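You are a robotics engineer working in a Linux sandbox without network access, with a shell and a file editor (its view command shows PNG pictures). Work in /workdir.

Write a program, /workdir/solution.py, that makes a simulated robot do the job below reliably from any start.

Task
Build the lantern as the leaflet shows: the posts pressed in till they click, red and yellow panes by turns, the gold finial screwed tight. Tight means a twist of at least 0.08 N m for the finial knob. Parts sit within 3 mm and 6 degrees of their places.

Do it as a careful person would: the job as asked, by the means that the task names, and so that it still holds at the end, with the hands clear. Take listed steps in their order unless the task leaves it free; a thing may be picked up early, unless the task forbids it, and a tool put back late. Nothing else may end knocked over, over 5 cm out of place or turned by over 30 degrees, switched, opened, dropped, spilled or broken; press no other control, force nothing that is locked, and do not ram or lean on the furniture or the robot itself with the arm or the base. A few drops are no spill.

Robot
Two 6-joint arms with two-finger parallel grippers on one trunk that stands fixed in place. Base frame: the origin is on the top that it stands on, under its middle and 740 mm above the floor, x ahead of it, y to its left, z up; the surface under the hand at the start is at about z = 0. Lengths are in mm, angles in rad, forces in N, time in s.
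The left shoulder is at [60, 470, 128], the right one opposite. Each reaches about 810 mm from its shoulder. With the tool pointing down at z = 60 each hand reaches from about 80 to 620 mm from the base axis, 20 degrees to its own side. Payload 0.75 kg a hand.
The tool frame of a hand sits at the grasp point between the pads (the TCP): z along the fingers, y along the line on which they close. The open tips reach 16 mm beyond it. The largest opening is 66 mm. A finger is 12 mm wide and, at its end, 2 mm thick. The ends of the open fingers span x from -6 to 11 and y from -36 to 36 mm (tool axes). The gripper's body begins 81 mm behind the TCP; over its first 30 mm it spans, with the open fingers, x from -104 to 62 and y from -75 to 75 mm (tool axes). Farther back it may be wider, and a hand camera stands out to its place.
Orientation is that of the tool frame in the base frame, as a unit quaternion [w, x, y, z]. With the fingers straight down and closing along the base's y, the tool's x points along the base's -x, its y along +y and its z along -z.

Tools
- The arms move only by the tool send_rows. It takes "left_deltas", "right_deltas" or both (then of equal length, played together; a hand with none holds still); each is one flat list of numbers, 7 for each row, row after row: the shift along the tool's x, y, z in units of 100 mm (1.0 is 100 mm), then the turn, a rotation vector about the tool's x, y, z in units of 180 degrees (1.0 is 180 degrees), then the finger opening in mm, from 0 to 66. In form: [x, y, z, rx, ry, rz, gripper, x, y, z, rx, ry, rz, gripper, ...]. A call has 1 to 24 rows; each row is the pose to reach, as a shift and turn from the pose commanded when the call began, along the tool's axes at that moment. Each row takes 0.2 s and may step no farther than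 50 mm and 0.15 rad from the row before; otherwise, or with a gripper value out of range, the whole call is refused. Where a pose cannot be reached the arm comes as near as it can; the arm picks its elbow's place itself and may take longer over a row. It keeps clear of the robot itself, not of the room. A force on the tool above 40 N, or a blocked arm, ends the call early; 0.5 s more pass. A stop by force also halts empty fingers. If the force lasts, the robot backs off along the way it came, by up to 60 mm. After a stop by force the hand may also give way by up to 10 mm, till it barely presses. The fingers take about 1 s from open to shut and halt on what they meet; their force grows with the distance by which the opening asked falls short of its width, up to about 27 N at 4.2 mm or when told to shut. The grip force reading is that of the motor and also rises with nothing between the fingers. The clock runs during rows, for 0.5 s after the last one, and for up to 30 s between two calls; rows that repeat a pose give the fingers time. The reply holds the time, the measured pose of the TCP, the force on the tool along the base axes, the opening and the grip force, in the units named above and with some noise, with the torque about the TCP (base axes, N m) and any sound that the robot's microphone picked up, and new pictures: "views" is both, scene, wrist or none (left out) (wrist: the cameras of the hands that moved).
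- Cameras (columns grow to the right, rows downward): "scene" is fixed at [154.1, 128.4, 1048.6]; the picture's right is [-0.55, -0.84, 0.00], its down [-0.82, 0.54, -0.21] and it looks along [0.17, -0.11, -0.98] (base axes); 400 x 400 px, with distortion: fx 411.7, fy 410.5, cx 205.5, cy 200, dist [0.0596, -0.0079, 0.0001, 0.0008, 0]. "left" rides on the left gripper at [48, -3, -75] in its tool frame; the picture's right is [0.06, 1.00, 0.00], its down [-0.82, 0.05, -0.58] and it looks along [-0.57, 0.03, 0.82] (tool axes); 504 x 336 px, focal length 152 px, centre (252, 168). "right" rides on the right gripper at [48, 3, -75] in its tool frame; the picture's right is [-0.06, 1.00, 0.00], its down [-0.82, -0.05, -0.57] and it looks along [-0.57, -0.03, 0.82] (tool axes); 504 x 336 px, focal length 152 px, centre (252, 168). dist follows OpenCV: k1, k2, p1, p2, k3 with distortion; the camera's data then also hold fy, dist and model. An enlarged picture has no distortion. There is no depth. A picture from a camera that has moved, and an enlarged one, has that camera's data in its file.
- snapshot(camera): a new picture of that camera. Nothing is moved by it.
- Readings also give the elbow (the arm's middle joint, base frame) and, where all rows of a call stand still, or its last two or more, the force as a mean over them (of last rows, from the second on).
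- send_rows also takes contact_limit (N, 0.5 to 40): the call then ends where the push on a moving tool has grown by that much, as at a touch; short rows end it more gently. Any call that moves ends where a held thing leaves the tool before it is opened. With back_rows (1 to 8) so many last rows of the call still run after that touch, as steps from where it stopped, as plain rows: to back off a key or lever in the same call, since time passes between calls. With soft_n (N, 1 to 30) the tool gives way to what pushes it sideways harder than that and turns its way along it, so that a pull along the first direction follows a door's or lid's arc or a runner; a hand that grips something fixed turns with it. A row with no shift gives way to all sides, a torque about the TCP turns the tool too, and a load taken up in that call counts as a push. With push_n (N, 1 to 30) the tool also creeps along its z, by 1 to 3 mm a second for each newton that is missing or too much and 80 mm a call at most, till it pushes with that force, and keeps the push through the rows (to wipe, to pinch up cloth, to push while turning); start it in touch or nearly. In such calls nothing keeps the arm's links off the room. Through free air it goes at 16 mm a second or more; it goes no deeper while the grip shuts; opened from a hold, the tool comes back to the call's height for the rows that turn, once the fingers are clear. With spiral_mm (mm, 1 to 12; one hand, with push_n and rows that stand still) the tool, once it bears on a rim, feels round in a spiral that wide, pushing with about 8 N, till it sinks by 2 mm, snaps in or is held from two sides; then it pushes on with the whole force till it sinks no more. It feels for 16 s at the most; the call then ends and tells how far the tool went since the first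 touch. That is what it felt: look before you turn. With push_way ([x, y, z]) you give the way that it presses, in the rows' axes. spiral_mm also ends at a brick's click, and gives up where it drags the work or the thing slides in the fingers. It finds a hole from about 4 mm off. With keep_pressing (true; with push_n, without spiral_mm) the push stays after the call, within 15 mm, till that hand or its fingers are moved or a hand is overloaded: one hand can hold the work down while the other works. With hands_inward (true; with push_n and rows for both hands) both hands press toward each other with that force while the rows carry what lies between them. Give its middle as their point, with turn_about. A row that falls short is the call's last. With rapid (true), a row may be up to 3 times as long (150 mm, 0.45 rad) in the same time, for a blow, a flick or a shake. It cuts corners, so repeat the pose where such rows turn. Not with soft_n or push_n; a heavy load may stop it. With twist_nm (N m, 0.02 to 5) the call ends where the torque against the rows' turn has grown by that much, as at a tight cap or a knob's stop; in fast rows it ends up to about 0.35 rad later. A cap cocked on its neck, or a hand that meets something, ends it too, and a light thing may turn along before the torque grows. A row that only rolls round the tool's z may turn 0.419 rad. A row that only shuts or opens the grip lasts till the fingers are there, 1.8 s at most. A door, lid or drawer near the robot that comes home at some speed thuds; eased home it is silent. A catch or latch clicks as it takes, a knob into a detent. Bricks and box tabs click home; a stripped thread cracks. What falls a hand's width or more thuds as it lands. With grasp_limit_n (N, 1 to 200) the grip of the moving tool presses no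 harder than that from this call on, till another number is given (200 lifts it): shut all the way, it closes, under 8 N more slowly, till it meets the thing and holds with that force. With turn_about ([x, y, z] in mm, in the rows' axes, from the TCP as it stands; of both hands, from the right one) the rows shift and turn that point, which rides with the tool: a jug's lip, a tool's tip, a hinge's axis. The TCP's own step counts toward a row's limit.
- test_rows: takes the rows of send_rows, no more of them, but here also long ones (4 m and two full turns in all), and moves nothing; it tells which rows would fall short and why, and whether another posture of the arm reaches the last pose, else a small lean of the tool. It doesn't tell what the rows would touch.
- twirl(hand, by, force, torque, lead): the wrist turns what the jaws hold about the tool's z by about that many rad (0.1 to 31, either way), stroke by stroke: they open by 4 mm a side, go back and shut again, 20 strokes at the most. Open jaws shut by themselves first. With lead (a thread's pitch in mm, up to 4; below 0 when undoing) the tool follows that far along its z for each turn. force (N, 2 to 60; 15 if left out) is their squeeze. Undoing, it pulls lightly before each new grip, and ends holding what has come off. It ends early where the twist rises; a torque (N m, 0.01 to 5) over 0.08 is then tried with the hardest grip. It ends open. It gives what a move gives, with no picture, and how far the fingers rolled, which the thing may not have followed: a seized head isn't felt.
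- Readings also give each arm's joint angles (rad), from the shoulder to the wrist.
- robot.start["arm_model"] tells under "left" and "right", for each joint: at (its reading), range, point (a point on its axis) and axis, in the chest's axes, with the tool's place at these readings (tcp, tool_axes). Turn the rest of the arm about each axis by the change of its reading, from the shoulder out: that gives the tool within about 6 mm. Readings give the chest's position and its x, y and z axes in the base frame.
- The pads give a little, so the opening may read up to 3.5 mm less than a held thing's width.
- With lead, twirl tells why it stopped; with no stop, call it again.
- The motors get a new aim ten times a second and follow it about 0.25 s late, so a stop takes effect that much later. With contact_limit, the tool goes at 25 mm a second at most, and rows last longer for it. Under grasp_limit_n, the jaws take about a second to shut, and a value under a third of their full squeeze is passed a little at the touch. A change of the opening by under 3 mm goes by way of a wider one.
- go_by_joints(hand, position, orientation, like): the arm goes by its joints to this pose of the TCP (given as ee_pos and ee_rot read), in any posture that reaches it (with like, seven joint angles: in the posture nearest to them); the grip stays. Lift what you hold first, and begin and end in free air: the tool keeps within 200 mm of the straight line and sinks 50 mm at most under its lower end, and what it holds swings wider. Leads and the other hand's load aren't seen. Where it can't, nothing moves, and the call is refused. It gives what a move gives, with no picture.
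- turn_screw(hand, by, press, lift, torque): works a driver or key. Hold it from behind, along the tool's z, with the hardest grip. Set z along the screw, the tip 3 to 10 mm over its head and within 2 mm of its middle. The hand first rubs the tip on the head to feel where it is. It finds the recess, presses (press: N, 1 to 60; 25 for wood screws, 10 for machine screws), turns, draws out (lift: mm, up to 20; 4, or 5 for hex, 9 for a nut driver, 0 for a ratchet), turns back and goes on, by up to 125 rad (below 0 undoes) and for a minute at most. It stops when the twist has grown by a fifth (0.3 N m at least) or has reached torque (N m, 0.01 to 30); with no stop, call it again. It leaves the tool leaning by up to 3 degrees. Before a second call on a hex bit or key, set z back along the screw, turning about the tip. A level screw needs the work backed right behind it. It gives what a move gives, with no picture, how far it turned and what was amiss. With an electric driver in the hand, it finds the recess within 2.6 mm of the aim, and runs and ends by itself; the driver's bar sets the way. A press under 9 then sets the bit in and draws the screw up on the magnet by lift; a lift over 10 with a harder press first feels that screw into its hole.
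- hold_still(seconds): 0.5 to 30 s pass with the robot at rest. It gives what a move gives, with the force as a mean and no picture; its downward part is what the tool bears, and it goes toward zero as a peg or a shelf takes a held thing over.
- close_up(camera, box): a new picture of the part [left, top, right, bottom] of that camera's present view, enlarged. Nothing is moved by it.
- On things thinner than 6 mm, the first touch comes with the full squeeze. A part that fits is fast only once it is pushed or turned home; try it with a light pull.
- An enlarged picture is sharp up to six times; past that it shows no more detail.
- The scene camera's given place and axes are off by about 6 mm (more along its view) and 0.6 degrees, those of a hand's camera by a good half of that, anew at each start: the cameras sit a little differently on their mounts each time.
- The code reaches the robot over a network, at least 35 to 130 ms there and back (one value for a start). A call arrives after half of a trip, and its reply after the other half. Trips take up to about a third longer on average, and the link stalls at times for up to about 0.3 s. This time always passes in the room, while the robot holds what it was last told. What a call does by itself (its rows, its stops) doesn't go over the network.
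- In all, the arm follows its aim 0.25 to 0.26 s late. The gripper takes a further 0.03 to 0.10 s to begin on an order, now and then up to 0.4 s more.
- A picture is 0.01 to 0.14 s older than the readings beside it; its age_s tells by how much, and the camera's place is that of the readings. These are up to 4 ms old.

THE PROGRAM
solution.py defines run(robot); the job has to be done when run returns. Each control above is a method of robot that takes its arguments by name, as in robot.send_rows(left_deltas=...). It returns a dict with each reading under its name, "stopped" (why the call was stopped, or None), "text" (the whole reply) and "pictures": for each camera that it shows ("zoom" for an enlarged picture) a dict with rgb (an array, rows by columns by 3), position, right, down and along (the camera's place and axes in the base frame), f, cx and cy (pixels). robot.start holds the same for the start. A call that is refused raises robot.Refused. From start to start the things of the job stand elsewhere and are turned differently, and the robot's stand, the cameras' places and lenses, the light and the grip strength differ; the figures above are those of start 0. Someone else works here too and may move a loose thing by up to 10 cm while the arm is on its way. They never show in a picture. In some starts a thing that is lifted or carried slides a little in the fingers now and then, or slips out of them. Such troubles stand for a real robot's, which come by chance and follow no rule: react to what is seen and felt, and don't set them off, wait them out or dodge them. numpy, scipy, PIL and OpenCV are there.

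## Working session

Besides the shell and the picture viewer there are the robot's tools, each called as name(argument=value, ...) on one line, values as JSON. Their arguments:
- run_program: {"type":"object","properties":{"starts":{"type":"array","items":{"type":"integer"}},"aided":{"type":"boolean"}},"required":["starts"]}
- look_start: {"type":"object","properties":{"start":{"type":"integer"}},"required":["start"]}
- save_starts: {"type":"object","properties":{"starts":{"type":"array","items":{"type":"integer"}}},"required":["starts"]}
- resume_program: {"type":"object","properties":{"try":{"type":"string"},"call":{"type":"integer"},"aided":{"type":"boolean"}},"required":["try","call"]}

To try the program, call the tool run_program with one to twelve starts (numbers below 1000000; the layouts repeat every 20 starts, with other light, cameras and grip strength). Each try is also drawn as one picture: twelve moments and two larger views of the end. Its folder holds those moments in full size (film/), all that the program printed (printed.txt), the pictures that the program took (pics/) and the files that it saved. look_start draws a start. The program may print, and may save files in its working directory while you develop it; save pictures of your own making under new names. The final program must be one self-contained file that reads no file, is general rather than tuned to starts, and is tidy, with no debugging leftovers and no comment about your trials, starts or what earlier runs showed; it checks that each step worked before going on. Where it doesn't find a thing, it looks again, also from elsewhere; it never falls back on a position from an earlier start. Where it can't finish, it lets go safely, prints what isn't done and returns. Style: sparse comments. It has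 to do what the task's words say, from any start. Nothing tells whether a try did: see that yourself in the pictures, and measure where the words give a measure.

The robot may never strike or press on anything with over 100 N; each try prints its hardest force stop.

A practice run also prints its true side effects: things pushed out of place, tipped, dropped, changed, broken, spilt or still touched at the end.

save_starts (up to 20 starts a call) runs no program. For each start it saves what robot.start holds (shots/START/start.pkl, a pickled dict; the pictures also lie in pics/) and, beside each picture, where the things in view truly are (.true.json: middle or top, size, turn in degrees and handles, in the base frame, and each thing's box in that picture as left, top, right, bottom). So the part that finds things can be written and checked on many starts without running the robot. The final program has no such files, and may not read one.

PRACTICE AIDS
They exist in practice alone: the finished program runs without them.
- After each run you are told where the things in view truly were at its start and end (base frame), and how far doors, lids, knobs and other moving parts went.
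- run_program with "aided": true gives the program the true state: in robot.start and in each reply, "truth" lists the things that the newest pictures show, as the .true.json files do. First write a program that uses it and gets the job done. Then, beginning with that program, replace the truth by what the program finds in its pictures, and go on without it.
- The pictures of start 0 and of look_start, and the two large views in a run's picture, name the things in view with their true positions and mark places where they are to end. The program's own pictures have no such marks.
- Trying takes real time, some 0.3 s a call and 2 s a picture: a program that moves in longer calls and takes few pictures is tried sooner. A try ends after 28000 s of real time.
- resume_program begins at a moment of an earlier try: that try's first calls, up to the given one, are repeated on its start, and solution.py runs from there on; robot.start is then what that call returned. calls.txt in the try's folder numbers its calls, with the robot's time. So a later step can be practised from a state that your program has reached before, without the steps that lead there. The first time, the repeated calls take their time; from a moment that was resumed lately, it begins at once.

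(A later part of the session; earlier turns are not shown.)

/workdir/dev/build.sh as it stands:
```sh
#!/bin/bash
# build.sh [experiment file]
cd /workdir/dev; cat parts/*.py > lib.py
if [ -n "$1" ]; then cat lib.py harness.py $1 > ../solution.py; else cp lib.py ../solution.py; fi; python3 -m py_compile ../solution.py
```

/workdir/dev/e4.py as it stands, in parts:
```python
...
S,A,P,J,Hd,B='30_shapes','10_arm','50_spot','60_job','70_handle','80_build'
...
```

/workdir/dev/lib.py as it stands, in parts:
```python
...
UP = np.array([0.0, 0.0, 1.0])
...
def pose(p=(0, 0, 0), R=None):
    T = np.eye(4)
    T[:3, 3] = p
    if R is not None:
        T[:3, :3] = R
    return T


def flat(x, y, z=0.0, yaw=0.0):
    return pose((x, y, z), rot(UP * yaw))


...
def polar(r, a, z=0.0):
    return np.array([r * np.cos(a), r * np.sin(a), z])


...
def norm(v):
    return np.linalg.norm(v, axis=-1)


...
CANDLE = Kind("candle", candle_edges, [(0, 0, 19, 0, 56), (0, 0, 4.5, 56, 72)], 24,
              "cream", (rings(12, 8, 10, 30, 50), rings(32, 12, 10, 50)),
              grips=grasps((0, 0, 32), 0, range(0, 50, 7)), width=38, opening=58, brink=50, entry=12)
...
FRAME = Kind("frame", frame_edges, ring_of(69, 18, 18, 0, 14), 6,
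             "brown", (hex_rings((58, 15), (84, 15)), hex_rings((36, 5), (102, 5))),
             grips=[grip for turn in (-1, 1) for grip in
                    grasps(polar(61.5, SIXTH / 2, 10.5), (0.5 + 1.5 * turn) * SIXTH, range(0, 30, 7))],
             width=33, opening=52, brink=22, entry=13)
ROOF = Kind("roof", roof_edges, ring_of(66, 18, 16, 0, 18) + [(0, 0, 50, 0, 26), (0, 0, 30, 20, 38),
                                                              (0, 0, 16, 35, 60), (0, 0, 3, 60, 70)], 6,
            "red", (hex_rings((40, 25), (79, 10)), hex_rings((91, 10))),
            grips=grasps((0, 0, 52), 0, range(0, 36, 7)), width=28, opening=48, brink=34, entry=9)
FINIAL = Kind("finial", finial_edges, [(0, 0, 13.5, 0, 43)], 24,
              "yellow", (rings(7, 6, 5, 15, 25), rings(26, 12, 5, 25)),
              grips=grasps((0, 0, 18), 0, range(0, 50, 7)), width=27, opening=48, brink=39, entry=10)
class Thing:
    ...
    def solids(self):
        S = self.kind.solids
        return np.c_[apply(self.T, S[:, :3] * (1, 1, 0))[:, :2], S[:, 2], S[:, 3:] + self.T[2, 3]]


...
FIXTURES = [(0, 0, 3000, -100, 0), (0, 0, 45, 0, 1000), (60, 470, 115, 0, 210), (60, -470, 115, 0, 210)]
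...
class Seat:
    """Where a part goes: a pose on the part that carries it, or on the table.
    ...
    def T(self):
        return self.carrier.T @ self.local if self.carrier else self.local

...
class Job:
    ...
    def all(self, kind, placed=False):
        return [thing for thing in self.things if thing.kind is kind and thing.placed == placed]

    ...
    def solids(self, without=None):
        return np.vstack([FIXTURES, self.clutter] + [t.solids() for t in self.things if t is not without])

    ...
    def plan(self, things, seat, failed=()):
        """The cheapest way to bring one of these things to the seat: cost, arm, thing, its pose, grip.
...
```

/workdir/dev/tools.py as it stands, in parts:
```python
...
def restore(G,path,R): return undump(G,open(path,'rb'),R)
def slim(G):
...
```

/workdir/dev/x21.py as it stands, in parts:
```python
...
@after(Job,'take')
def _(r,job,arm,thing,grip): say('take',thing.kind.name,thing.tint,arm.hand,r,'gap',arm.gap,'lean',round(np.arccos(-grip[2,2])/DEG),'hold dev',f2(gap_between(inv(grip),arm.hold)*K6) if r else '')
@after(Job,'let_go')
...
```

run_program(starts=[0,2,4,6,8,10,11,13,14,16,18,19], aided=true)

```text
start 0: the program ran to its end; ended at 995 s after 656 calls; force stops 0; side effects: none; picture: runs/045_start0/film.png
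truly, at the start (base frame, mm): electric candle middle [451.0, -21.0, 36.0], turned -78.0 degrees; red pane middle [397.0, -265.0, 71.0], turned -86.0 degrees; red pane middle [438.0, -262.0, 71.0], turned -86.0 degrees; yellow pane middle [443.0, -342.0, 71.0], turned -86.0 degrees; red pane middle [483.0, -260.0, 71.0], turned -86.0 degrees; yellow pane middle [488.0, -339.0, 71.0], turned -86.0 degrees; lantern frame middle [191.0, 188.0, 7.0], turned -35.0 degrees; lantern roof middle [187.0, -296.0, 35.0], turned 13.0 degrees; lantern post middle [404.0, 239.0, 79.0], turned 110.0 degrees; lantern post middle [422.0, 190.0, 79.0], turned 110.0 degrees; lantern post middle [440.0, 142.0, 79.0], turned 110.0 degrees; lantern post middle [453.0, 257.0, 79.0], turned 110.0 degrees; lantern post middle [471.0, 208.0, 79.0], turned 110.0 degrees; lantern post middle [489.0, 160.0, 79.0], turned 110.0 degrees; finial knob middle [326.0, -220.0, 22.0], turned 84.0 degrees; post holder middle [447.0, 199.0, 9.0], turned -70.0 degrees
truly, at the end (base frame, mm): electric candle middle [286.0, -70.0, 54.0], turned -52.0 degrees; red pane middle [315.0, -19.0, 84.0], turned -30.0 degrees; yellow pane middle [255.0, -16.0, 84.0], turned -150.0 degrees; red pane middle [227.0, -70.0, 84.0], turned -90.0 degrees; yellow pane middle [256.0, -121.0, 84.0], turned -30.0 degrees; red pane middle [483.0, -260.0, 71.0], turned -86.0 degrees; yellow pane middle [488.0, -339.0, 71.0], turned -86.0 degrees; lantern frame middle [191.0, 188.0, 7.0], turned -35.0 degrees; lantern roof middle [187.0, -296.0, 35.0], turned 13.0 degrees; lantern post middle [285.0, -138.0, 92.0], turned 75.0 degrees; lantern post middle [344.0, -104.0, 92.0], turned 89.0 degrees; lantern post middle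 [344.0, -36.0, 92.0], turned 89.0 degrees; lantern post middle [226.0, -104.0, 92.0], turned 59.0 degrees; lantern post middle [286.0, -2.0, 92.0], turned 89.0 degrees; lantern post middle [227.0, -36.0, 92.0], turned 74.0 degrees; finial knob middle [326.0, -220.0, 22.0], turned 84.0 degrees
Trouble cannot get hold of the pane
Trouble cannot get hold of the pane
time 994.9 placed 11

start 2: the program ran to its end; ended at 1599 s after 965 calls; force stops 0; side effects: none; picture: runs/045_start2/film.png
truly, at the start (base frame, mm): electric candle middle [432.0, -78.0, 36.0], turned -50.0 degrees; red pane middle [405.0, -268.0, 71.0], turned -72.0 degrees; yellow pane middle [426.0, -345.0, 71.0], turned -72.0 degrees; red pane middle [444.0, -255.0, 71.0], turned -72.0 degrees; yellow pane middle [469.0, -331.0, 71.0], turned -72.0 degrees; red pane middle [487.0, -241.0, 71.0], turned -72.0 degrees; yellow pane middle [512.0, -317.0, 71.0], turned -72.0 degrees; lantern frame middle [143.0, 247.0, 7.0], turned 169.0 degrees; lantern roof middle [230.0, -251.0, 35.0], turned 111.0 degrees; lantern post middle [397.0, 263.0, 79.0], turned 68.0 degrees; lantern post middle [378.0, 215.0, 79.0], turned 68.0 degrees; lantern post middle [359.0, 166.0, 79.0], turned 68.0 degrees; lantern post middle [445.0, 244.0, 79.0], turned 68.0 degrees; lantern post middle [426.0, 196.0, 79.0], turned 68.0 degrees; lantern post middle [407.0, 147.0, 79.0], turned 68.0 degrees; finial knob middle [410.0, 64.0, 22.0], turned -83.0 degrees
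truly, at the end (base frame, mm): red pane middle [315.0, 31.0, 84.0], turned -30.0 degrees; yellow pane middle [255.0, 31.0, 84.0], turned -150.0 degrees; red pane middle [315.0, -70.0, 84.0], turned -150.0 degrees; lantern frame middle [285.0, -19.0, 159.0], turned 90.0 degrees; lantern roof middle [285.0, -18.0, 192.0], turned 150.0 degrees; lantern post middle [344.0, -54.0, 92.0], turned 44.0 degrees; lantern post middle [285.0, -88.0, 92.0], turned 41.0 degrees; lantern post middle [285.0, 48.0, 92.0], turned 44.0 degrees; finial knob middle [285.0, -18.0, 239.0], turned -171.0 degrees; front stop middle [264.0, 450.0, 30.0], turned -90.0 degrees; small yellow cup middle [350.0, 422.0, 30.0], turned -65.0 degrees; yellow price ticket middle [216.0, 450.0, 23.0], turned -90.0 degrees; front stop middle [264.0, 518.0, 30.0], turned -90.0 degrees; small red cup middle [350.0, 510.0, 30.0], turned -90.0 degrees; red price ticket middle [216.0, 518.0, 23.0], turned -90.0 degrees; ticket holder block middle [240.0, 518.0, 9.0], turned -90.0 degrees
done
time 1599.1 placed 16

start 4: the program ran to its end; ended at 1094 s after 732 calls; force stops 0; side effects: none; picture: runs/045_start4/film.png
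truly, at the start (base frame, mm): electric candle middle [607.0, 242.0, 36.0], turned -68.0 degrees; red pane middle [403.0, -292.0, 71.0], turned -99.0 degrees; yellow pane middle [388.0, -370.0, 71.0], turned -99.0 degrees; red pane middle [445.0, -298.0, 71.0], turned -99.0 degrees; yellow pane middle [432.0, -377.0, 71.0], turned -99.0 degrees; red pane middle [489.0, -305.0, 71.0], turned -99.0 degrees; yellow pane middle [476.0, -384.0, 71.0], turned -99.0 degrees; lantern frame middle [184.0, 174.0, 7.0], turned -162.0 degrees; lantern roof middle [137.0, -305.0, 35.0], turned 161.0 degrees; lantern post middle [385.0, 274.0, 79.0], turned 77.0 degrees; lantern post middle [373.0, 223.0, 79.0], turned 77.0 degrees; lantern post middle [361.0, 173.0, 79.0], turned 77.0 degrees; lantern post middle [436.0, 262.0, 79.0], turned 77.0 degrees; lantern post middle [424.0, 211.0, 79.0], turned 77.0 degrees; lantern post middle [412.0, 161.0, 79.0], turned 77.0 degrees; finial knob middle [452.0, 95.0, 22.0], turned 101.0 degrees
truly, at the end (base frame, mm): electric candle middle [286.0, -71.0, 54.0], turned -98.0 degrees; red pane middle [313.0, -22.0, 84.0], turned -30.0 degrees; yellow pane middle [253.0, -16.0, 84.0], turned -150.0 degrees; red pane middle [228.0, -70.0, 84.0], turned -90.0 degrees; yellow pane middle [258.0, -118.0, 84.0], turned -30.0 degrees; red pane middle [489.0, -305.0, 71.0], turned -99.0 degrees; yellow pane middle [476.0, -384.0, 71.0], turned -99.0 degrees; lantern frame middle [184.0, 174.0, 7.0], turned -162.0 degrees; lantern roof middle [137.0, -305.0, 35.0], turned 161.0 degrees; lantern post middle [226.0, -36.0, 92.0], turned 15.0 degrees; lantern post middle [285.0, -138.0, 92.0], turned 30.0 degrees; lantern post middle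 [344.0, -104.0, 92.0], turned 60.0 degrees; lantern post middle [226.0, -104.0, 92.0], turned 16.0 degrees; lantern post middle [344.0, -36.0, 92.0], turned 60.0 degrees; lantern post middle [285.0, -2.0, 92.0], turned 60.0 degrees; finial knob middle [452.0, 95.0, 22.0], turned 101.0 degrees
Trouble cannot get hold of the pane
Trouble cannot get hold of the pane
time 1094.4 placed 11

start 6: the program ran to its end; ended at 1551 s after 929 calls; force stops 0; side effects: none; picture: runs/045_start6/film.png
truly, at the start (base frame, mm): electric candle middle [356.0, -208.0, 36.0], turned 52.0 degrees; red pane middle [373.0, -326.0, 71.0], turned -88.0 degrees; yellow pane middle [373.0, -406.0, 71.0], turned -88.0 degrees; red pane middle [414.0, -325.0, 71.0], turned -88.0 degrees; yellow pane middle [418.0, -405.0, 71.0], turned -88.0 degrees; red pane middle [459.0, -323.0, 71.0], turned -88.0 degrees; yellow pane middle [463.0, -403.0, 71.0], turned -88.0 degrees; lantern frame middle [157.0, 181.0, 7.0], turned -1.0 degrees; lantern roof middle [64.0, -194.0, 35.0], turned 17.0 degrees; lantern post middle [394.0, 217.0, 79.0], turned 88.0 degrees; lantern post middle [393.0, 165.0, 79.0], turned 88.0 degrees; lantern post middle [391.0, 113.0, 79.0], turned 88.0 degrees; lantern post middle [446.0, 215.0, 79.0], turned 88.0 degrees; lantern post middle [445.0, 163.0, 79.0], turned 88.0 degrees; lantern post middle [443.0, 111.0, 79.0], turned 88.0 degrees; finial knob middle [547.0, 193.0, 22.0], turned -162.0 degrees
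truly, at the end (base frame, mm): red pane middle [227.0, -69.0, 84.0], turned -90.0 degrees; yellow pane middle [256.0, -120.0, 84.0], turned -30.0 degrees; red pane middle [315.0, -120.0, 84.0], turned -150.0 degrees; lantern frame middle [286.0, -69.0, 159.0], turned 30.0 degrees; lantern roof middle [287.0, -68.0, 192.0], turned 30.0 degrees; lantern post middle [286.0, -137.0, 92.0], turned 45.0 degrees; lantern post middle [227.0, -103.0, 92.0], turned 60.0 degrees; lantern post middle [345.0, -104.0, 92.0], turned 60.0 degrees; lantern post middle [227.0, -35.0, 92.0], turned 46.0 degrees; finial knob middle [287.0, -68.0, 239.0], turned 166.0 degrees; front stop middle [264.0, 400.0, 30.0], turned -90.0 degrees; front stop middle [264.0, 468.0, 30.0], turned -90.0 degrees; yellow price ticket middle [216.0, 400.0, 23.0], turned -90.0 degrees; small yellow cup middle [350.0, 372.0, 30.0], turned -65.0 degrees; small red cup middle [350.0, 460.0, 30.0], turned -90.0 degrees; red price ticket middle [216.0, 468.0, 23.0], turned -90.0 degrees
done
time 1551.2 placed 16

start 8: the program ran to its end; ended at 1642 s after 895 calls; force stops 0; side effects: none; picture: runs/045_start8/film.png
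truly, at the start (base frame, mm): red pane middle [398.0, -258.0, 71.0], turned -64.0 degrees; yellow pane middle [429.0, -331.0, 71.0], turned -64.0 degrees; red pane middle [435.0, -240.0, 71.0], turned -64.0 degrees; yellow pane middle [470.0, -312.0, 71.0], turned -64.0 degrees; red pane middle [476.0, -220.0, 71.0], turned -64.0 degrees; yellow pane middle [510.0, -292.0, 71.0], turned -64.0 degrees; lantern frame middle [229.0, 231.0, 7.0], turned 88.0 degrees; lantern roof middle [69.0, -204.0, 35.0], turned -153.0 degrees; lantern post middle [385.0, 228.0, 79.0], turned 92.0 degrees; lantern post middle [387.0, 176.0, 79.0], turned 92.0 degrees; lantern post middle [388.0, 124.0, 79.0], turned 92.0 degrees; lantern post middle [437.0, 230.0, 79.0], turned 92.0 degrees; lantern post middle [439.0, 178.0, 79.0], turned 92.0 degrees; lantern post middle [440.0, 126.0, 79.0], turned 92.0 degrees; finial knob middle [514.0, 49.0, 22.0], turned -9.0 degrees; lantern base middle [285.0, -20.0, 15.0], turned -90.0 degrees
truly, at the end (base frame, mm): yellow pane middle [256.0, -71.0, 84.0], turned 150.0 degrees; red pane middle [226.0, -20.0, 84.0], turned -90.0 degrees; red pane middle [315.0, -71.0, 84.0], turned -150.0 degrees; lantern frame middle [285.0, -20.0, 159.0], turned 90.0 degrees; lantern roof middle [285.0, -21.0, 192.0], turned -150.0 degrees; lantern post middle [285.0, -88.0, 92.0], turned 60.0 degrees; lantern post middle [344.0, -54.0, 92.0], turned 75.0 degrees; lantern post middle [226.0, -54.0, 92.0], turned 60.0 degrees; finial knob middle [285.0, -21.0, 239.0], turned 16.0 degrees; front stop middle [264.0, 450.0, 30.0], turned -90.0 degrees; small yellow cup middle [350.0, 422.0, 30.0], turned -65.0 degrees; yellow price ticket middle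 [216.0, 450.0, 23.0], turned -90.0 degrees; front stop middle [264.0, 518.0, 30.0], turned -90.0 degrees; small red cup middle [350.0, 510.0, 30.0], turned -90.0 degrees; red price ticket middle [216.0, 518.0, 23.0], turned -90.0 degrees; ticket holder block middle [240.0, 518.0, 9.0], turned -90.0 degrees
done
time 1642.2 placed 16

start 10: the program ran to its end; ended at 1487 s after 883 calls; force stops 0; side effects: none; picture: runs/045_start10/film.png
truly, at the start (base frame, mm): electric candle middle [551.0, 237.0, 36.0], turned -129.0 degrees; red pane middle [418.0, -300.0, 71.0], turned -91.0 degrees; yellow pane middle [413.0, -380.0, 71.0], turned -91.0 degrees; red pane middle [459.0, -301.0, 71.0], turned -91.0 degrees; yellow pane middle [458.0, -381.0, 71.0], turned -91.0 degrees; red pane middle [504.0, -302.0, 71.0], turned -91.0 degrees; yellow pane middle [503.0, -382.0, 71.0], turned -91.0 degrees; lantern frame middle [150.0, 222.0, 7.0], turned 59.0 degrees; lantern roof middle [85.0, -195.0, 35.0], turned 107.0 degrees; lantern post middle [404.0, 273.0, 79.0], turned 79.0 degrees; lantern post middle [394.0, 222.0, 79.0], turned 79.0 degrees; lantern post middle [385.0, 171.0, 79.0], turned 79.0 degrees; lantern post middle [455.0, 264.0, 79.0], turned 79.0 degrees; lantern post middle [445.0, 212.0, 79.0], turned 79.0 degrees; lantern post middle [436.0, 161.0, 79.0], turned 79.0 degrees; finial knob middle [402.0, -149.0, 22.0], turned -36.0 degrees
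truly, at the end (base frame, mm): red pane middle [314.0, -19.0, 84.0], turned -30.0 degrees; yellow pane middle [256.0, -19.0, 84.0], turned -150.0 degrees; red pane middle [226.0, -70.0, 84.0], turned -90.0 degrees; yellow pane middle [255.0, -121.0, 84.0], turned 150.0 degrees; red pane middle [315.0, -121.0, 84.0], turned -150.0 degrees; yellow pane middle [344.0, -70.0, 84.0], turned -90.0 degrees; lantern frame middle [285.0, -70.0, 159.0], turned 90.0 degrees; lantern roof middle [285.0, -70.0, 192.0], turned 30.0 degrees; lantern post middle [285.0, -138.0, 92.0], turned 27.0 degrees; lantern post middle [344.0, -104.0, 92.0], turned 60.0 degrees; lantern post middle [226.0, -104.0, 92.0], turned 46.0 degrees; lantern post middle [344.0, -36.0, 92.0], turned 42.0 degrees; lantern post middle [226.0, -36.0, 92.0], turned 47.0 degrees; lantern post middle [285.0, -2.0, 92.0], turned 60.0 degrees; finial knob middle [285.0, -70.0, 239.0], turned -62.0 degrees; front stop middle [264.0, 400.0, 30.0], turned -90.0 degrees
done
time 1486.7 placed 16

start 11: the program ran to its end; ended at 1720 s after 1001 calls; force stops 0; side effects: none; picture: runs/045_start11/film.png
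truly, at the start (base frame, mm): electric candle middle [442.0, -44.0, 36.0], turned -16.0 degrees; red pane middle [442.0, -206.0, 71.0], turned -118.0 degrees; yellow pane middle [401.0, -275.0, 71.0], turned -118.0 degrees; red pane middle [478.0, -226.0, 71.0], turned -118.0 degrees; yellow pane middle [440.0, -296.0, 71.0], turned -118.0 degrees; red pane middle [518.0, -247.0, 71.0], turned -118.0 degrees; yellow pane middle [480.0, -317.0, 71.0], turned -118.0 degrees; lantern frame middle [73.0, 175.0, 7.0], turned 173.0 degrees; lantern roof middle [116.0, -232.0, 35.0], turned -180.0 degrees; lantern post middle [435.0, 313.0, 79.0], turned 62.0 degrees; lantern post middle [411.0, 267.0, 79.0], turned 62.0 degrees; lantern post middle [387.0, 221.0, 79.0], turned 62.0 degrees; lantern post middle [481.0, 289.0, 79.0], turned 62.0 degrees; lantern post middle [457.0, 243.0, 79.0], turned 62.0 degrees; lantern post middle [433.0, 197.0, 79.0], turned 62.0 degrees; finial knob middle [446.0, 11.0, 22.0], turned 7.0 degrees
truly, at the end (base frame, mm): red pane middle [315.0, 31.0, 84.0], turned -30.0 degrees; yellow pane middle [256.0, 31.0, 84.0], turned -150.0 degrees; red pane middle [227.0, -19.0, 84.0], turned -90.0 degrees; yellow pane middle [256.0, -71.0, 84.0], turned -30.0 degrees; red pane middle [315.0, -71.0, 84.0], turned -150.0 degrees; yellow pane middle [344.0, -20.0, 84.0], turned -90.0 degrees; lantern frame middle [285.0, -20.0, 159.0], turned -150.0 degrees; lantern roof middle [285.0, -21.0, 192.0], turned -150.0 degrees; lantern post middle [344.0, -54.0, 92.0], turned 30.0 degrees; lantern post middle [285.0, -88.0, 92.0], turned 30.0 degrees; lantern post middle [226.0, 14.0, 92.0], turned 30.0 degrees; lantern post middle [344.0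, 14.0, 92.0], turned 30.0 degrees; lantern post middle [285.0, 48.0, 92.0], turned 45.0 degrees; finial knob middle [285.0, -21.0, 239.0], turned 41.0 degrees; front stop middle [264.0, 450.0, 30.0], turned -90.0 degrees; small yellow cup middle [350.0, 422.0, 30.0], turned -65.0 degrees
done
time 1720.0 placed 16

start 13: the program ran to its end; ended at 1537 s after 855 calls; force stops 0; side effects: none; picture: runs/045_start13/film.png
truly, at the start (base frame, mm): electric candle middle [518.0, -32.0, 36.0], turned -27.0 degrees; red pane middle [406.0, -224.0, 71.0], turned -74.0 degrees; yellow pane middle [425.0, -302.0, 71.0], turned -74.0 degrees; red pane middle [446.0, -212.0, 71.0], turned -74.0 degrees; yellow pane middle [468.0, -289.0, 71.0], turned -74.0 degrees; red pane middle [489.0, -200.0, 71.0], turned -74.0 degrees; yellow pane middle [511.0, -277.0, 71.0], turned -74.0 degrees; lantern frame middle [98.0, 205.0, 7.0], turned 75.0 degrees; lantern roof middle [197.0, -305.0, 35.0], turned 51.0 degrees; lantern post middle [356.0, 278.0, 79.0], turned 72.0 degrees; lantern post middle [340.0, 229.0, 79.0], turned 72.0 degrees; lantern post middle [325.0, 179.0, 79.0], turned 72.0 degrees; lantern post middle [406.0, 262.0, 79.0], turned 72.0 degrees; lantern post middle [390.0, 213.0, 79.0], turned 72.0 degrees; lantern post middle [374.0, 163.0, 79.0], turned 72.0 degrees; finial knob middle [448.0, -97.0, 22.0], turned 123.0 degrees
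truly, at the end (base frame, mm): red pane middle [315.0, 31.0, 84.0], turned -30.0 degrees; yellow pane middle [256.0, 31.0, 84.0], turned -150.0 degrees; red pane middle [227.0, -19.0, 84.0], turned -90.0 degrees; yellow pane middle [256.0, -71.0, 84.0], turned -30.0 degrees; red pane middle [315.0, -71.0, 84.0], turned -150.0 degrees; yellow pane middle [344.0, -20.0, 84.0], turned -90.0 degrees; lantern frame middle [286.0, -20.0, 159.0], turned 90.0 degrees; lantern roof middle [286.0, -20.0, 192.0], turned 90.0 degrees; lantern post middle [285.0, -88.0, 92.0], turned 30.0 degrees; lantern post middle [344.0, -54.0, 92.0], turned 61.0 degrees; lantern post middle [226.0, -54.0, 92.0], turned 45.0 degrees; lantern post middle [344.0, 14.0, 92.0], turned 30.0 degrees; lantern post middle [226.0, 14.0, 92.0], turned 46.0 degrees; lantern post middle [285.0, 48.0, 92.0], turned 61.0 degrees; finial knob middle [286.0, -20.0, 239.0], turned 130.0 degrees; front stop middle [264.0, 450.0, 30.0], turned -90.0 degrees
done
time 1537.0 placed 16

start 14: the program ran to its end; ended at 1538 s after 889 calls; force stops 0; side effects: none; picture: runs/045_start14/film.png
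truly, at the start (base frame, mm): electric candle middle [476.0, -36.0, 36.0], turned -35.0 degrees; red pane middle [418.0, -197.0, 71.0], turned -85.0 degrees; yellow pane middle [422.0, -277.0, 71.0], turned -85.0 degrees; red pane middle [460.0, -193.0, 71.0], turned -85.0 degrees; yellow pane middle [467.0, -273.0, 71.0], turned -85.0 degrees; red pane middle [505.0, -189.0, 71.0], turned -85.0 degrees; yellow pane middle [512.0, -269.0, 71.0], turned -85.0 degrees; lantern frame middle [168.0, 219.0, 7.0], turned 175.0 degrees; lantern roof middle [278.0, -340.0, 35.0], turned 110.0 degrees; lantern post middle [357.0, 209.0, 79.0], turned 127.0 degrees; lantern post middle [388.0, 168.0, 79.0], turned 127.0 degrees; lantern post middle [420.0, 126.0, 79.0], turned 127.0 degrees; lantern post middle [399.0, 241.0, 79.0], turned 127.0 degrees; lantern post middle [430.0, 199.0, 79.0], turned 127.0 degrees; lantern post middle [461.0, 158.0, 79.0], turned 127.0 degrees; finial knob middle [344.0, -158.0, 22.0], turned 126.0 degrees
truly, at the end (base frame, mm): red pane middle [316.0, 31.0, 84.0], turned -30.0 degrees; yellow pane middle [257.0, 32.0, 84.0], turned -150.0 degrees; red pane middle [227.0, -19.0, 84.0], turned -90.0 degrees; yellow pane middle [256.0, -71.0, 84.0], turned -30.0 degrees; red pane middle [315.0, -71.0, 84.0], turned -150.0 degrees; yellow pane middle [345.0, -20.0, 84.0], turned -90.0 degrees; lantern frame middle [286.0, -19.0, 159.0], turned -151.0 degrees; lantern roof middle [287.0, -19.0, 192.0], turned 149.0 degrees; lantern post middle [285.0, -88.0, 92.0], turned 106.0 degrees; lantern post middle [344.0, -54.0, 92.0], turned 104.0 degrees; lantern post middle [227.0, 15.0, 92.0], turned 105.0 degrees; lantern post middle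 [345.0, 14.0, 92.0], turned 107.0 degrees; lantern post middle [227.0, -53.0, 92.0], turned 90.0 degrees; lantern post middle [286.0, 48.0, 92.0], turned 105.0 degrees; finial knob middle [287.0, -19.0, 239.0], turned 119.0 degrees; front stop middle [264.0, 450.0, 30.0], turned -90.0 degrees
done
time 1537.5 placed 16

start 16: the program ran to its end; ended at 1659 s after 971 calls; force stops 0; side effects: none; picture: runs/045_start16/film.png
truly, at the start (base frame, mm): electric candle middle [413.0, -148.0, 36.0], turned -92.0 degrees; red pane middle [391.0, -273.0, 71.0], turned -84.0 degrees; yellow pane middle [396.0, -353.0, 71.0], turned -84.0 degrees; red pane middle [433.0, -269.0, 71.0], turned -84.0 degrees; yellow pane middle [441.0, -349.0, 71.0], turned -84.0 degrees; red pane middle [478.0, -265.0, 71.0], turned -84.0 degrees; yellow pane middle [486.0, -344.0, 71.0], turned -84.0 degrees; lantern frame middle [219.0, 144.0, 7.0], turned -80.0 degrees; lantern roof middle [137.0, -306.0, 35.0], turned 80.0 degrees; lantern post middle [381.0, 199.0, 79.0], turned 101.0 degrees; lantern post middle [391.0, 148.0, 79.0], turned 101.0 degrees; lantern post middle [401.0, 97.0, 79.0], turned 101.0 degrees; lantern post middle [432.0, 209.0, 79.0], turned 101.0 degrees; lantern post middle [442.0, 158.0, 79.0], turned 101.0 degrees; lantern post middle [452.0, 107.0, 79.0], turned 101.0 degrees; finial knob middle [541.0, 159.0, 22.0], turned -124.0 degrees
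truly, at the end (base frame, mm): red pane middle [226.0, -70.0, 84.0], turned -90.0 degrees; yellow pane middle [256.0, -122.0, 84.0], turned -30.0 degrees; red pane middle [315.0, -121.0, 84.0], turned -150.0 degrees; lantern frame middle [286.0, -70.0, 159.0], turned -30.0 degrees; lantern roof middle [286.0, -70.0, 192.0], turned 30.0 degrees; lantern post middle [285.0, -138.0, 92.0], turned 60.0 degrees; lantern post middle [226.0, -104.0, 92.0], turned 73.0 degrees; lantern post middle [344.0, -104.0, 92.0], turned 75.0 degrees; lantern post middle [226.0, -36.0, 92.0], turned 74.0 degrees; finial knob middle [286.0, -70.0, 239.0], turned -170.0 degrees; front stop middle [264.0, 400.0, 30.0], turned -90.0 degrees; small yellow cup middle [350.0, 372.0, 30.0], turned -65.0 degrees; front stop middle [264.0, 468.0, 30.0], turned -90.0 degrees; small red cup middle [350.0, 460.0, 30.0], turned -90.0 degrees; yellow price ticket middle [216.0, 400.0, 23.0], turned -90.0 degrees; red price ticket middle [216.0, 468.0, 23.0], turned -90.0 degrees
done
time 1658.5 placed 16

start 18: the program ran to its end; ended at 1483 s after 877 calls; force stops 0; side effects: none; picture: runs/045_start18/film.png
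truly, at the start (base frame, mm): electric candle middle [463.0, -70.0, 36.0], turned -88.0 degrees; red pane middle [406.0, -262.0, 71.0], turned -83.0 degrees; yellow pane middle [413.0, -342.0, 71.0], turned -83.0 degrees; red pane middle [448.0, -257.0, 71.0], turned -83.0 degrees; yellow pane middle [457.0, -336.0, 71.0], turned -83.0 degrees; red pane middle [492.0, -252.0, 71.0], turned -83.0 degrees; yellow pane middle [502.0, -331.0, 71.0], turned -83.0 degrees; lantern frame middle [263.0, 169.0, 7.0], turned 107.0 degrees; lantern roof middle [233.0, -324.0, 35.0], turned 109.0 degrees; lantern post middle [436.0, 127.0, 79.0], turned 102.0 degrees; lantern post middle [447.0, 77.0, 79.0], turned 102.0 degrees; lantern post middle [458.0, 26.0, 79.0], turned 102.0 degrees; lantern post middle [487.0, 138.0, 79.0], turned 102.0 degrees; lantern post middle [498.0, 88.0, 79.0], turned 102.0 degrees; lantern post middle [509.0, 37.0, 79.0], turned 102.0 degrees; finial knob middle [394.0, -451.0, 22.0], turned -23.0 degrees
truly, at the end (base frame, mm): electric candle middle [285.0, -69.0, 54.0], turned -76.0 degrees; red pane middle [315.0, -19.0, 84.0], turned -30.0 degrees; yellow pane middle [256.0, -19.0, 84.0], turned -150.0 degrees; red pane middle [226.0, -70.0, 84.0], turned -90.0 degrees; red pane middle [315.0, -121.0, 84.0], turned -150.0 degrees; lantern frame middle [286.0, -70.0, 159.0], turned 90.0 degrees; lantern roof middle [286.0, -70.0, 192.0], turned 91.0 degrees; lantern post middle [344.0, -104.0, 92.0], turned 90.0 degrees; lantern post middle [226.0, -104.0, 92.0], turned 74.0 degrees; lantern post middle [285.0, -138.0, 92.0], turned 105.0 degrees; lantern post middle [344.0, -36.0, 92.0], turned 75.0 degrees; lantern post middle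 [226.0, -36.0, 92.0], turned 75.0 degrees; lantern post middle [285.0, -2.0, 92.0], turned 90.0 degrees; finial knob middle [286.0, -70.0, 239.0], turned 40.0 degrees; front stop middle [264.0, 400.0, 30.0], turned -90.0 degrees; front stop middle [264.0, 468.0, 30.0], turned -90.0 degrees
done
time 1482.8 placed 16

start 19: the program ran to its end; ended at 1477 s after 872 calls; force stops 0; side effects: none; picture: runs/045_start19/film.png
truly, at the start (base frame, mm): electric candle middle [520.0, -72.0, 36.0], turned 146.0 degrees; red pane middle [418.0, -187.0, 71.0], turned -94.0 degrees; yellow pane middle [409.0, -267.0, 71.0], turned -94.0 degrees; red pane middle [459.0, -190.0, 71.0], turned -94.0 degrees; yellow pane middle [454.0, -270.0, 71.0], turned -94.0 degrees; red pane middle [504.0, -194.0, 71.0], turned -94.0 degrees; yellow pane middle [498.0, -274.0, 71.0], turned -94.0 degrees; lantern frame middle [152.0, 212.0, 7.0], turned 86.0 degrees; lantern roof middle [272.0, -415.0, 35.0], turned -82.0 degrees; lantern post middle [469.0, 123.0, 79.0], turned 93.0 degrees; lantern post middle [472.0, 71.0, 79.0], turned 93.0 degrees; lantern post middle [475.0, 19.0, 79.0], turned 93.0 degrees; lantern post middle [521.0, 126.0, 79.0], turned 93.0 degrees; lantern post middle [524.0, 74.0, 79.0], turned 93.0 degrees; lantern post middle [527.0, 22.0, 79.0], turned 93.0 degrees; finial knob middle [406.0, 79.0, 22.0], turned -167.0 degrees
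truly, at the end (base frame, mm): red pane middle [315.0, -19.0, 84.0], turned -30.0 degrees; yellow pane middle [256.0, -19.0, 84.0], turned -150.0 degrees; red pane middle [227.0, -69.0, 84.0], turned -90.0 degrees; yellow pane middle [256.0, -121.0, 84.0], turned -30.0 degrees; red pane middle [315.0, -121.0, 84.0], turned -150.0 degrees; lantern frame middle [286.0, -69.0, 159.0], turned 90.0 degrees; lantern roof middle [286.0, -68.0, 192.0], turned -30.0 degrees; lantern post middle [344.0, -104.0, 92.0], turned 75.0 degrees; lantern post middle [226.0, -104.0, 92.0], turned 60.0 degrees; lantern post middle [285.0, -138.0, 92.0], turned 105.0 degrees; lantern post middle [344.0, -36.0, 92.0], turned 75.0 degrees; lantern post middle [227.0, -36.0, 92.0], turned 60.0 degrees; lantern post middle [286.0, -2.0, 92.0], turned 75.0 degrees; finial knob middle [286.0, -68.0, 239.0], turned 175.0 degrees; front stop middle [264.0, 400.0, 30.0], turned -90.0 degrees; front stop middle [264.0, 468.0, 30.0], turned -90.0 degrees
done
time 1476.8 placed 16
```

```bash
cd /workdir/runs; for s in 045_*; do echo "== $s"; grep -E "FAKE| find |TROUBLE|False" $s/trace.txt | tail -n +7 | cut -c1-110 | sed -e 's/^\[[0-9]* \([0-9]*s\)\]/\1/' -e 's/hold dev//' -e 's/gap.*lean/l/' | awk '{printf "%s | ", $0} /FAKE/{ } END{print ""}' | cut -c1-900; done
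```

```text
== 045_start0
160s FAKE shift candle 1 [443. -22.   0.] [ 44.39 -16.83   0.  ] -10 | 178s take candle cream right False l 21   | 194s find candle 0.6 [ 448.39 -117.83] 0 | 378s FAKE shift post holder 3 [442.34 198.08   0.  ] [-23.46 -53.75   0.  ] 5 | 383s take post brown left False l 12   | 400s find post 0.52 [463.01 208.69] 0 | 713s FAKE shift pane rack 3 [ 436.51 -304.51    0.  ] [-31.07 -26.31   0.  ] -21 | 719s take pane red right False l 7   | 737s find pane 0.28 [ 508.77 -262.93] 0 | 741s take pane red right False l 7   | 760s find pane 0.27 [ 512.27 -267.93] 0 | 764s take pane red right False l 14   | 782s find pane 0.26 [ 510.77 -267.93] 0 | 786s take pane red right False l 21   | 806s find pane 0.27 [ 510.77 -267.93] 0 | 809s take pane red right False l 14   | 828s find pane 0.26 [ 510.77 -267.93] 0 | 832s take pane red right False l 7   | 851s find pane 0.27 [ 512.27 -267.93] 0 | 851s TROU
== 045_start10
156s FAKE shift candle 1 [556.  237.5   0. ] [26.47 94.9   0.  ] -5 | 168s take candle cream left False l 14   | 183s find candle 0.66 [548.47 246.9 ] 0 | 187s take candle cream left False l 14   | 204s find candle 0.63 [547.97 242.9 ] 0 | 981s FAKE shift frame 1 [155. 220.   0.] [38.34 -2.4   0.  ] -2 | 987s take frame brown left False l 21   | 1003s find frame 0.76 [154.84 221.1 ] 2 | 1044s FAKE shift roof 1 [  90.5 -196.     0. ] [ 56.44 -12.26   0.  ] -5 | 1050s take roof red right False l 7   | 1066s find roof 0.88 [  90.94 -196.26] 4 | 1106s FAKE shift finial 1 [ 408.  -150.5    0. ] [77.31 15.41  0.  ] -19 | 1112s take finial yellow right False l 14   | 1128s find finial 0.91 [ 409.81 -150.59] 0 | 1177s   roll -2.57 False 0.009 q6 -2.595 gap 44.2 z [294.03 -71.27 254.26] | 1189s   roll 1.2 False -0.01 q6 -1.401 gap 25.9 z [291.65 -71.36 251.36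] | 1195s   roll 1.2 False 0.07 q6 -0.
== 045_start11
160s FAKE shift candle 1 [443. -39.   0.] [ 64.05 -47.29   0.  ] 10 | 178s take candle cream right False l 14   | 194s find candle 0.61 [443.55 -41.79] 0 | 346s FAKE shift post holder 4 [437.25 258.57   0.  ] [54.22  1.45  0.  ] -3 | 351s take post brown left False l 12   | 368s find post 0.51 [438.58 203.02] 4 | 665s FAKE shift pane rack 4 [ 467.63 -257.11    0.  ] [ 10.45 -80.53   0.  ] -1 | 671s take pane yellow right False l 7   | 689s find pane 0.39 [ 449.02 -288.96] 0 | 1147s FAKE shift frame 1 [ 78.5 176.5   0. ] [86.52 27.23  0.  ] -11 | 1153s take frame brown left False l 7   | 1169s find frame 0.54 [ 80.02 177.23] 12 | 1214s FAKE shift roof 1 [ 122.  -229.5    0. ] [25.37  3.24  0.  ] -10 | 1220s take roof red right False l 14   | 1235s find roof 0.85 [ 122.87 -230.76] 10 | 1280s FAKE shift finial 1 [451.  16.   0.] [ 12.31 -55.29   0.  ] -18 | 1291s take finial yellow right Fa
== 045_start13
162s FAKE shift candle 1 [514.5 -35.5   0. ] [-14.98  66.71   0.  ] 11 | 172s take candle cream left False l 21   | 190s find candle 0.64 [515.52 -32.79] 0 | 276s FAKE shift post holder 6 [365.95 217.23   0.  ] [35.02 -7.96  0.  ] 6 | 282s take post brown left False l 24   | 298s find post 0.49 [339.45 227.44] -6 | 566s FAKE shift pane rack 6 [ 455.19 -253.25    0.  ] [-26.   -12.12   0.  ] -18 | 576s take pane yellow right False l 14   | 594s find pane 0.49 [ 419.82 -303.44] 18 | 997s FAKE shift frame 1 [101.5 203.5   0. ] [68.37 54.68  0.  ] -12 | 1003s take frame brown left False l 7   | 1019s find frame 0.57 [ 99.87 206.68] 12 | 1062s FAKE shift roof 1 [ 194.  -307.5    0. ] [60.23 17.26  0.  ] -3 | 1068s take roof red right False l 14   | 1084s find roof 0.88 [ 193.23 -306.24] 4 | 1122s FAKE shift finial 1 [446. -99.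   0.] [-48.49  10.31   0.  ] -22 | 1130s take finial yellow right 
== 045_start14
161s FAKE shift candle 1 [481.5 -39.    0. ] [-44.75  -2.61   0.  ] -21 | 179s take candle cream right False l 14   | 196s find candle 0.65 [482.75 -42.11] 0 | 1007s FAKE shift frame 1 [176.5 215.    0. ] [-77.5 -23.6   0. ] 6 | 1013s take frame brown left False l 7   | 1030s find frame 0.84 [175.5 216.4] -6 | 1075s FAKE shift roof 1 [ 287.  -342.5    0. ] [-25.99  -2.51   0.  ] -7 | 1081s take roof red right False l 14   | 1097s find roof 0.86 [ 286.51 -342.51] 7 | 1139s FAKE shift finial 1 [ 353.  -160.5    0. ] [ -5.74 -83.72   0.  ] -9 | 1144s take finial yellow right False l 14   | 1160s find finial 0.88 [ 354.76 -158.22] 0 | 1218s   roll -2.6 False 0.02 q6 -2.599 gap 44.5 z [295.62 -20.55 248.62] | 1235s   roll 1.2 False 0.04 q6 -1.408 gap 25.8 z [296.24 -22.87 249.73] | 1240s   roll 1.2 False 0.01 q6 -0.208 gap 25.8 z [295.81 -23.17 248.97] | 1246s   roll 1.2 False -0.0 q6 0.991 g
== 045_start16
162s FAKE shift candle 1 [ 401. -137.    0.] [-49.55 -35.17   0.  ] -20 | 180s take candle cream right False l 0   | 196s find candle 0.63 [ 397.45 -137.67] 0 | 200s take candle cream right False l 7   | 216s find candle 0.62 [ 353.45 -154.67] 0 | 251s FAKE shift post holder 7 [399.57 166.07   0.  ] [-7.26 26.32  0.  ] -14 | 261s take post brown left False l 30   | 278s find post 0.51 [365.09 211.49] 13 | 540s FAKE shift pane rack 7 [ 429.94 -296.56    0.  ] [-35.4  -62.94   0.  ] 14 | 550s take pane red right False l 7   | 570s find pane 0.48 [ 381.2  -259.66] -14 | 1067s FAKE shift frame 1 [201.5 151.5   0. ] [-49.85 -38.01   0.  ] -16 | 1082s take frame brown right False l 0   | 1098s find frame 0.87 [198.65 148.49] 16 | 1148s FAKE shift roof 1 [ 127. -301.    0.] [-56.82  55.66   0.  ] -21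 | 1154s take roof red right False l 7   | 1169s find roof 0.87 [ 127.68 -301.34] -33 | 1215s FA
== 045_start18
156s FAKE shift candle 1 [464.5 -70.5   0. ] [ 48.91 -23.23   0.  ] 18 | 174s take candle cream right False l 21   | 190s find candle 0.66 [462.41 -75.73] 0 | 975s FAKE shift frame 1 [266.5 167.    0. ] [-79.88 -35.76   0.  ] 15 | 990s take frame brown right False l 0   | 1007s find frame 0.89 [265.12 166.24] -15 | 1054s FAKE shift roof 1 [ 235.5 -326.     0. ] [35.91  2.65  0.  ] 22 | 1059s take roof red right False l 7   | 1074s find roof 0.87 [ 233.91 -325.85] -17 | 1113s FAKE shift finial 1 [ 396. -454.    0.] [ 78.16 -48.39   0.  ] -2 | 1119s take finial yellow right False l 7   | 1134s find finial 0.94 [ 393.66 -451.39] 0 | 1185s   roll -2.64 False -0.019 q6 -2.599 gap 43.9 z [290.07 -70.32 254.11] | 1200s   roll 1.2 False 0.0 q6 -1.393 gap 25.8 z [288.11 -70.36 253.69] | 1205s   roll 1.2 False 0.049 q6 -0.197 gap 25.8 z [288.18 -70.3  253.56] | 1211s   roll 1.2 False 0.03 q6 1.0 g
== 045_start19
160s FAKE shift candle 1 [519.5 -75.5   0. ] [ 12.53 -28.33   0.  ] 3 | 181s take candle cream right False l 28   | 198s find candle 0.63 [516.53 -79.33] 0 | 943s FAKE shift frame 1 [151.5 210.    0. ] [ -6.66 -41.17   0.  ] 21 | 948s take frame brown left False l 21   | 965s find frame 0.81 [151.34 212.33] -23 | 1009s FAKE shift roof 1 [ 272.  -417.5    0. ] [77.7  -2.28  0.  ] 9 | 1014s take roof red right False l 7   | 1030s find roof 0.87 [ 270.2  -415.78] -4 | 1074s FAKE shift finial 1 [406.  78.   0.] [-26.3   11.76   0.  ] 3 | 1080s take finial yellow left False l 35   | 1096s find finial 0.85 [407.2   77.76] 0 | 1158s   roll -2.62 False -0.03 q6 -2.601 gap 43.9 z [288.23 -71.09 253.51] | 1173s   roll 1.2 False -0.011 q6 -1.408 gap 25.8 z [287.12 -72.34 250.81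] | 1178s   roll 1.2 False 0.031 q6 -0.206 gap 25.8 z [285.94 -71.68 250.51] | 1184s   roll 1.2 False 0.04 q6 0.993 gap 25.
== 045_start2
156s FAKE shift candle 1 [441.  -82.5   0. ] [70.53 34.12  0.  ] -5 | 173s take candle cream right False l 21   | 189s find candle 0.61 [441.03 -86.88] 0 | 1033s FAKE shift frame 1 [156.5 241.5   0. ] [92.27 25.67  0.  ] 22 | 1039s take frame brown left False l 0   | 1055s find frame 0.59 [157.27 245.67] -23 | 1097s FAKE shift roof 1 [ 240.5 -253.     0. ] [18.79 29.62  0.  ] -4 | 1103s take roof red right False l 14   | 1118s find roof 0.87 [ 239.79 -254.38] 12 | 1164s FAKE shift finial 1 [423.   59.5   0. ] [ 54.98 -27.56   0.  ] 8 | 1170s take finial yellow left False l 28   | 1186s find finial 0.89 [423.98  59.44] 0 | 1192s take finial yellow left False l 21   | 1208s find finial 0.71 [414.98 -26.06] 0 | 1272s   roll -2.59 False -0.01 q6 -2.597 gap 44.3 z [298.04 -20.48 246.81] | 1286s   roll 1.2 False 0.0 q6 -1.403 gap 26.0 z [297.2  -22.4  256.53] | 1291s   roll 1.2 False 0.071 q6 
== 045_start4
157s FAKE shift candle 1 [619.5 241.    0. ] [-54.17  43.99   0.  ] 1 | 168s take candle cream left False l 14   | 184s find candle 0.69 [616.33 242.99] 0 | 367s FAKE shift post holder 3 [412.78 217.9    0.  ] [71.12 17.04  0.  ] -9 | 372s take post brown left False l 12   | 388s find post 0.4 [392.23 392.98] 0 | 393s take post brown left False l 12   | 409s find post 0.26 [398.16 277.97] 0 | 460s find post 0.35 [421.53 160.03] 0 | 757s FAKE shift pane rack 3 [ 452.55 -335.26    0.  ] [ 25.48 -78.63   0.  ] -20 | 763s take pane red right False l 7   | 782s find pane 0.23 [ 531.99 -306.66] 0 | 840s find pane 0.29 [ 530. -312.] 0 | 849s take pane red right False l 7   | 868s find pane 0.32 [ 531.5 -313.5] 0 | 871s take pane red right False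 l 14   | 889s find pane 0.32 [ 531.5 -313.5] 0 | 893s take pane red right False l 0   | 911s find pane 0.32 [ 531.5 -313.5] 0 | 915s take pane red right
== 045_start6
160s FAKE shift candle 1 [ 359.5 -209.     0. ] [57.8  47.09  0.  ] 12 | 177s take candle cream right False l 7   | 193s find candle 0.65 [ 366.8  -210.91] 0 | 267s FAKE shift post holder 6 [428.71 159.88   0.  ] [-75.94  56.61   0.  ] 21 | 274s take post brown left False l 36   | 290s find post 0.58 [401.08 162.67] -21 | 569s FAKE shift pane rack 6 [ 422.95 -369.22    0.  ] [-15.52 -23.13   0.  ] -8 | 1010s FAKE shift frame 1 [166.5 178.5   0. ] [ 69.5  -30.93   0.  ] 1 | 1016s take frame brown left False l 21   | 1032s find frame 0.7 [167.5  179.07] -2 | 1075s FAKE shift roof 1 [  70.5 -196.     0. ] [ 54.2  -60.16   0.  ] 22 | 1081s take roof red right False l 7   | 1097s find roof 0.89 [  70.2  -194.16] -23 | 1141s FAKE shift finial 1 [558.  187.5   0. ] [-38.28 -65.93   0.  ] -15 | 1146s take finial yellow left False l 35   | 1164s find finial 0.85 [557.72 189.07] 0 | 1220s   roll -
== 045_start8
166s FAKE shift candle 1 [499.5 326.    0. ] [ 10.92 -30.35   0.  ] 13 | 179s take candle cream left False l 14   | 195s find candle 0.61 [498.42 328.15] 0 | 1024s FAKE shift frame 1 [228.5 226.5   0. ] [-63.59 -18.11   0.  ] -8 | 1030s take frame brown left False l 7   | 1048s find frame 0.83 [226.91 228.39] 7 | 1092s FAKE shift roof 1 [  65.5 -204.5    0. ] [-37.53  26.83   0.  ] 1 | 1098s take roof red right False l 14   | 1114s find roof 0.86 [  66.47 -203.67] -3 | 1159s FAKE shift finial 1 [513.   44.5   0. ] [  6.45 -60.07   0.  ] 18 | 1170s take finial yellow right False l 28   | 1188s find finial 0.76 [513.95  43.93] 0 | 1199s take finial yellow left False l 28   | 1218s find finial 0.84 [446.95  13.43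] 0 | 1289s   roll -2.62 False 0.03 q6 -2.597 gap 44.0 z [285.58 -21.3  252.2 ] | 1304s   roll 1.2 False 0.01 q6 -1.405 gap 25.6 z [283.88 -23.3  251.63] | 1314s   roll 1.2 False 0.
```

```bash
cd /workdir/dev; cat tools.py | head -60; ls ../runs/043_start67 | tr '\n' ' '; nproc; ls *.py | tr '\n' ' '
```

```text
import pickle, types, numpy as np, copy, cv2
NAMES=('Job','Arm','Thing','View','Fit','Sight','Seat','Survey','Lantern')
def dump(o,f):
    class P(pickle.Pickler):
        def persistent_id(s,x):
            n=type(x).__name__
            if n=='Proxy': return ('robot',)
            if n=='Kind': return ('kind',x.name)
            if isinstance(x,(type,types.FunctionType)) and x.__name__ in NAMES: return ('name',x.__name__)
    P(f).dump(o)
def undump(G,f,R=None):
    class U(pickle.Unpickler):
        def persistent_load(s,p):
            if p[0]=='robot': return R
            if p[0]=='kind': return [v for v in G.values() if type(v).__name__=='Kind' and v.name==p[1]][0]
            return G[p[1]]
    return U(f).load()
def stream(G,path):
    f=open(path,'rb')
    while True:
        try: yield undump(G,f)
        except EOFError: return
def store(job,name,n):
    with open(f'cp_{name}.pkl','wb') as f: dump((job,n),f)
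def restore(G,path,R): return undump(G,open(path,'rb'),R)
def slim(G):
    View=G['View']
    def get(s):
        d={k:(v if k!='arm' else getattr(v,'hand',v)) for k,v in s.__dict__.items() if k not in('light','tints')}
        for k in('rgb','covered'): d[k]=cv2.imencode('.png',d[k],[cv2.IMWRITE_PNG_COMPRESSION,1])[1].tobytes()
        return d
    def put(s,d):
        for k in('rgb','covered'):
            if isinstance(d[k],bytes): d[k]=cv2.imdecode(np.frombuffer(d[k],np.uint8),-1)
        s.__dict__.update(d)
        if 'light' not in vars(View): s.light=(s.rgb.astype(np.float32)/255)**2.2
    View.__getstate__=get; View.__setstate__=put
calls.txt cp_0.pkl cp_1.pkl cp_10.pkl cp_11.pkl cp_12.pkl cp_13.pkl cp_14.pkl cp_15.pkl cp_2.pkl cp_3.pkl cp_4.pkl cp_5.pkl cp_6.pkl cp_8.pkl cp_9.pkl film film.png log.pkl notes.pkl pics printed.txt solution.py trace.txt 2
b10.py b11.py b12.py b13.py b14.py b8.py b9.py basepos.py dbg.py e1.py e10.py e11.py e12.py e13.py e14.py e15.py e16.py e2.py e3.py e4.py e40.py e41.py e42.py e43.py e44.py e45.py e46.py e47.py e5.py e6.py e7.py e8.py e9.py ed.py final_044.py harness.py kin.py lib.py logger.py mont.py q1.py q10.py q11.py q12.py q13.py q14.py q15.py q16.py q17.py q18.py q2.py q20.py q21.py q22.py q23.py q24.py q25.py q26.py q3.py q4.py q5.py q6.py q7.py q8.py q9.py s1.py s2.py s3.py sim.py t1.py t10.py t2.py t3.py t4.py t5.py t6.py t7.py t8.py t9.py tools.py truth.py v1.py vis0.py x1.py x10.py x11.py x12.py x13.py x14.py x15.py x16.py x17.py x18.py x19.py x2.py x20.py x21.py x22.py x23.py x3.py x4.py x5.py x6.py x7.py x8.py x9.py xc.py 
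```

```bash
cd /workdir/dev; cat > m1.py <<'E'
import sys,glob,re,pickle; import lib; from lib import *; import tools
G=vars(lib); tools.slim(G); np.set_printoptions(suppress=True,precision=0)
runs=sorted(glob.glob('../runs/043_*'))+sorted(glob.glob('../runs/039_*'))[:8]
part=int(sys.argv[1]); N=int(sys.argv[2]) if len(sys.argv)>2 else 12
tot={}
for r in runs[part::2]:
    for cp,kind in (('0',CANDLE),('13',FRAME),('14',ROOF),('15',FINIAL)):
        try: job,n=tools.restore(G,f'{r}/cp_{cp}.pkl',None)
        except FileNotFoundError: continue
        t=job.all(kind)[0]
        seat={CANDLE:lambda:Seat(job.base,pose(-12*UP)),FRAME:lambda:Seat(job.base,pose(122*UP)),ROOF:lambda:Seat(job.all(FRAME,True)[0],pose(5*UP)),FINIAL:lambda:Seat(job.all(ROOF,True)[0],pose(60*UP),'stud')}[kind]()
        rng=np.random.default_rng(1); T0=t.T; k=0; bad=[]
        others=np.vstack([FIXTURES[1:],job.clutter]+[u.solids() for u in job.things if u is not t])
        for _ in range(400):
            d=polar(rng.uniform(40,100),rng.uniform(0,2*np.pi)); t.T=pose(d)@T0@flat(0,0,0,rng.uniform(-.5,.5)); S=t.solids()
            gaps=(norm(S[:,None,:2]-others[:,:2])-S[:,None,2]-others[:,2]); g=gaps.min()
            if g<12: continue
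            c=job.plan([t],seat)[0]; k+=1
            a=tot.setdefault(kind.name,[0,0]); a[0]+=1; a[1]+=not np.isfinite(c)
            if not np.isfinite(c): bad.append((t.T[:2,3].round().tolist(),round(g),round(others[gaps.min(0).argmin(),4])))
            if k==N: break
        if bad: print(r[-7:],kind.name,T0[:2,3],len(bad),'of',k,bad[:4],flush=True)
print(tot)
E
./build.sh; (python3 m1.py 0 > m1a.txt 2>&1 & python3 m1.py 1 > m1b.txt 2>&1; wait); cat m1a.txt m1b.txt
```

```text
{'candle': [120, 0], 'frame': [120, 0], 'roof': [120, 0], 'finial': [108, 0]}
{'candle': [120, 0], 'frame': [120, 0], 'roof': [120, 0], 'finial': [108, 0]}
```

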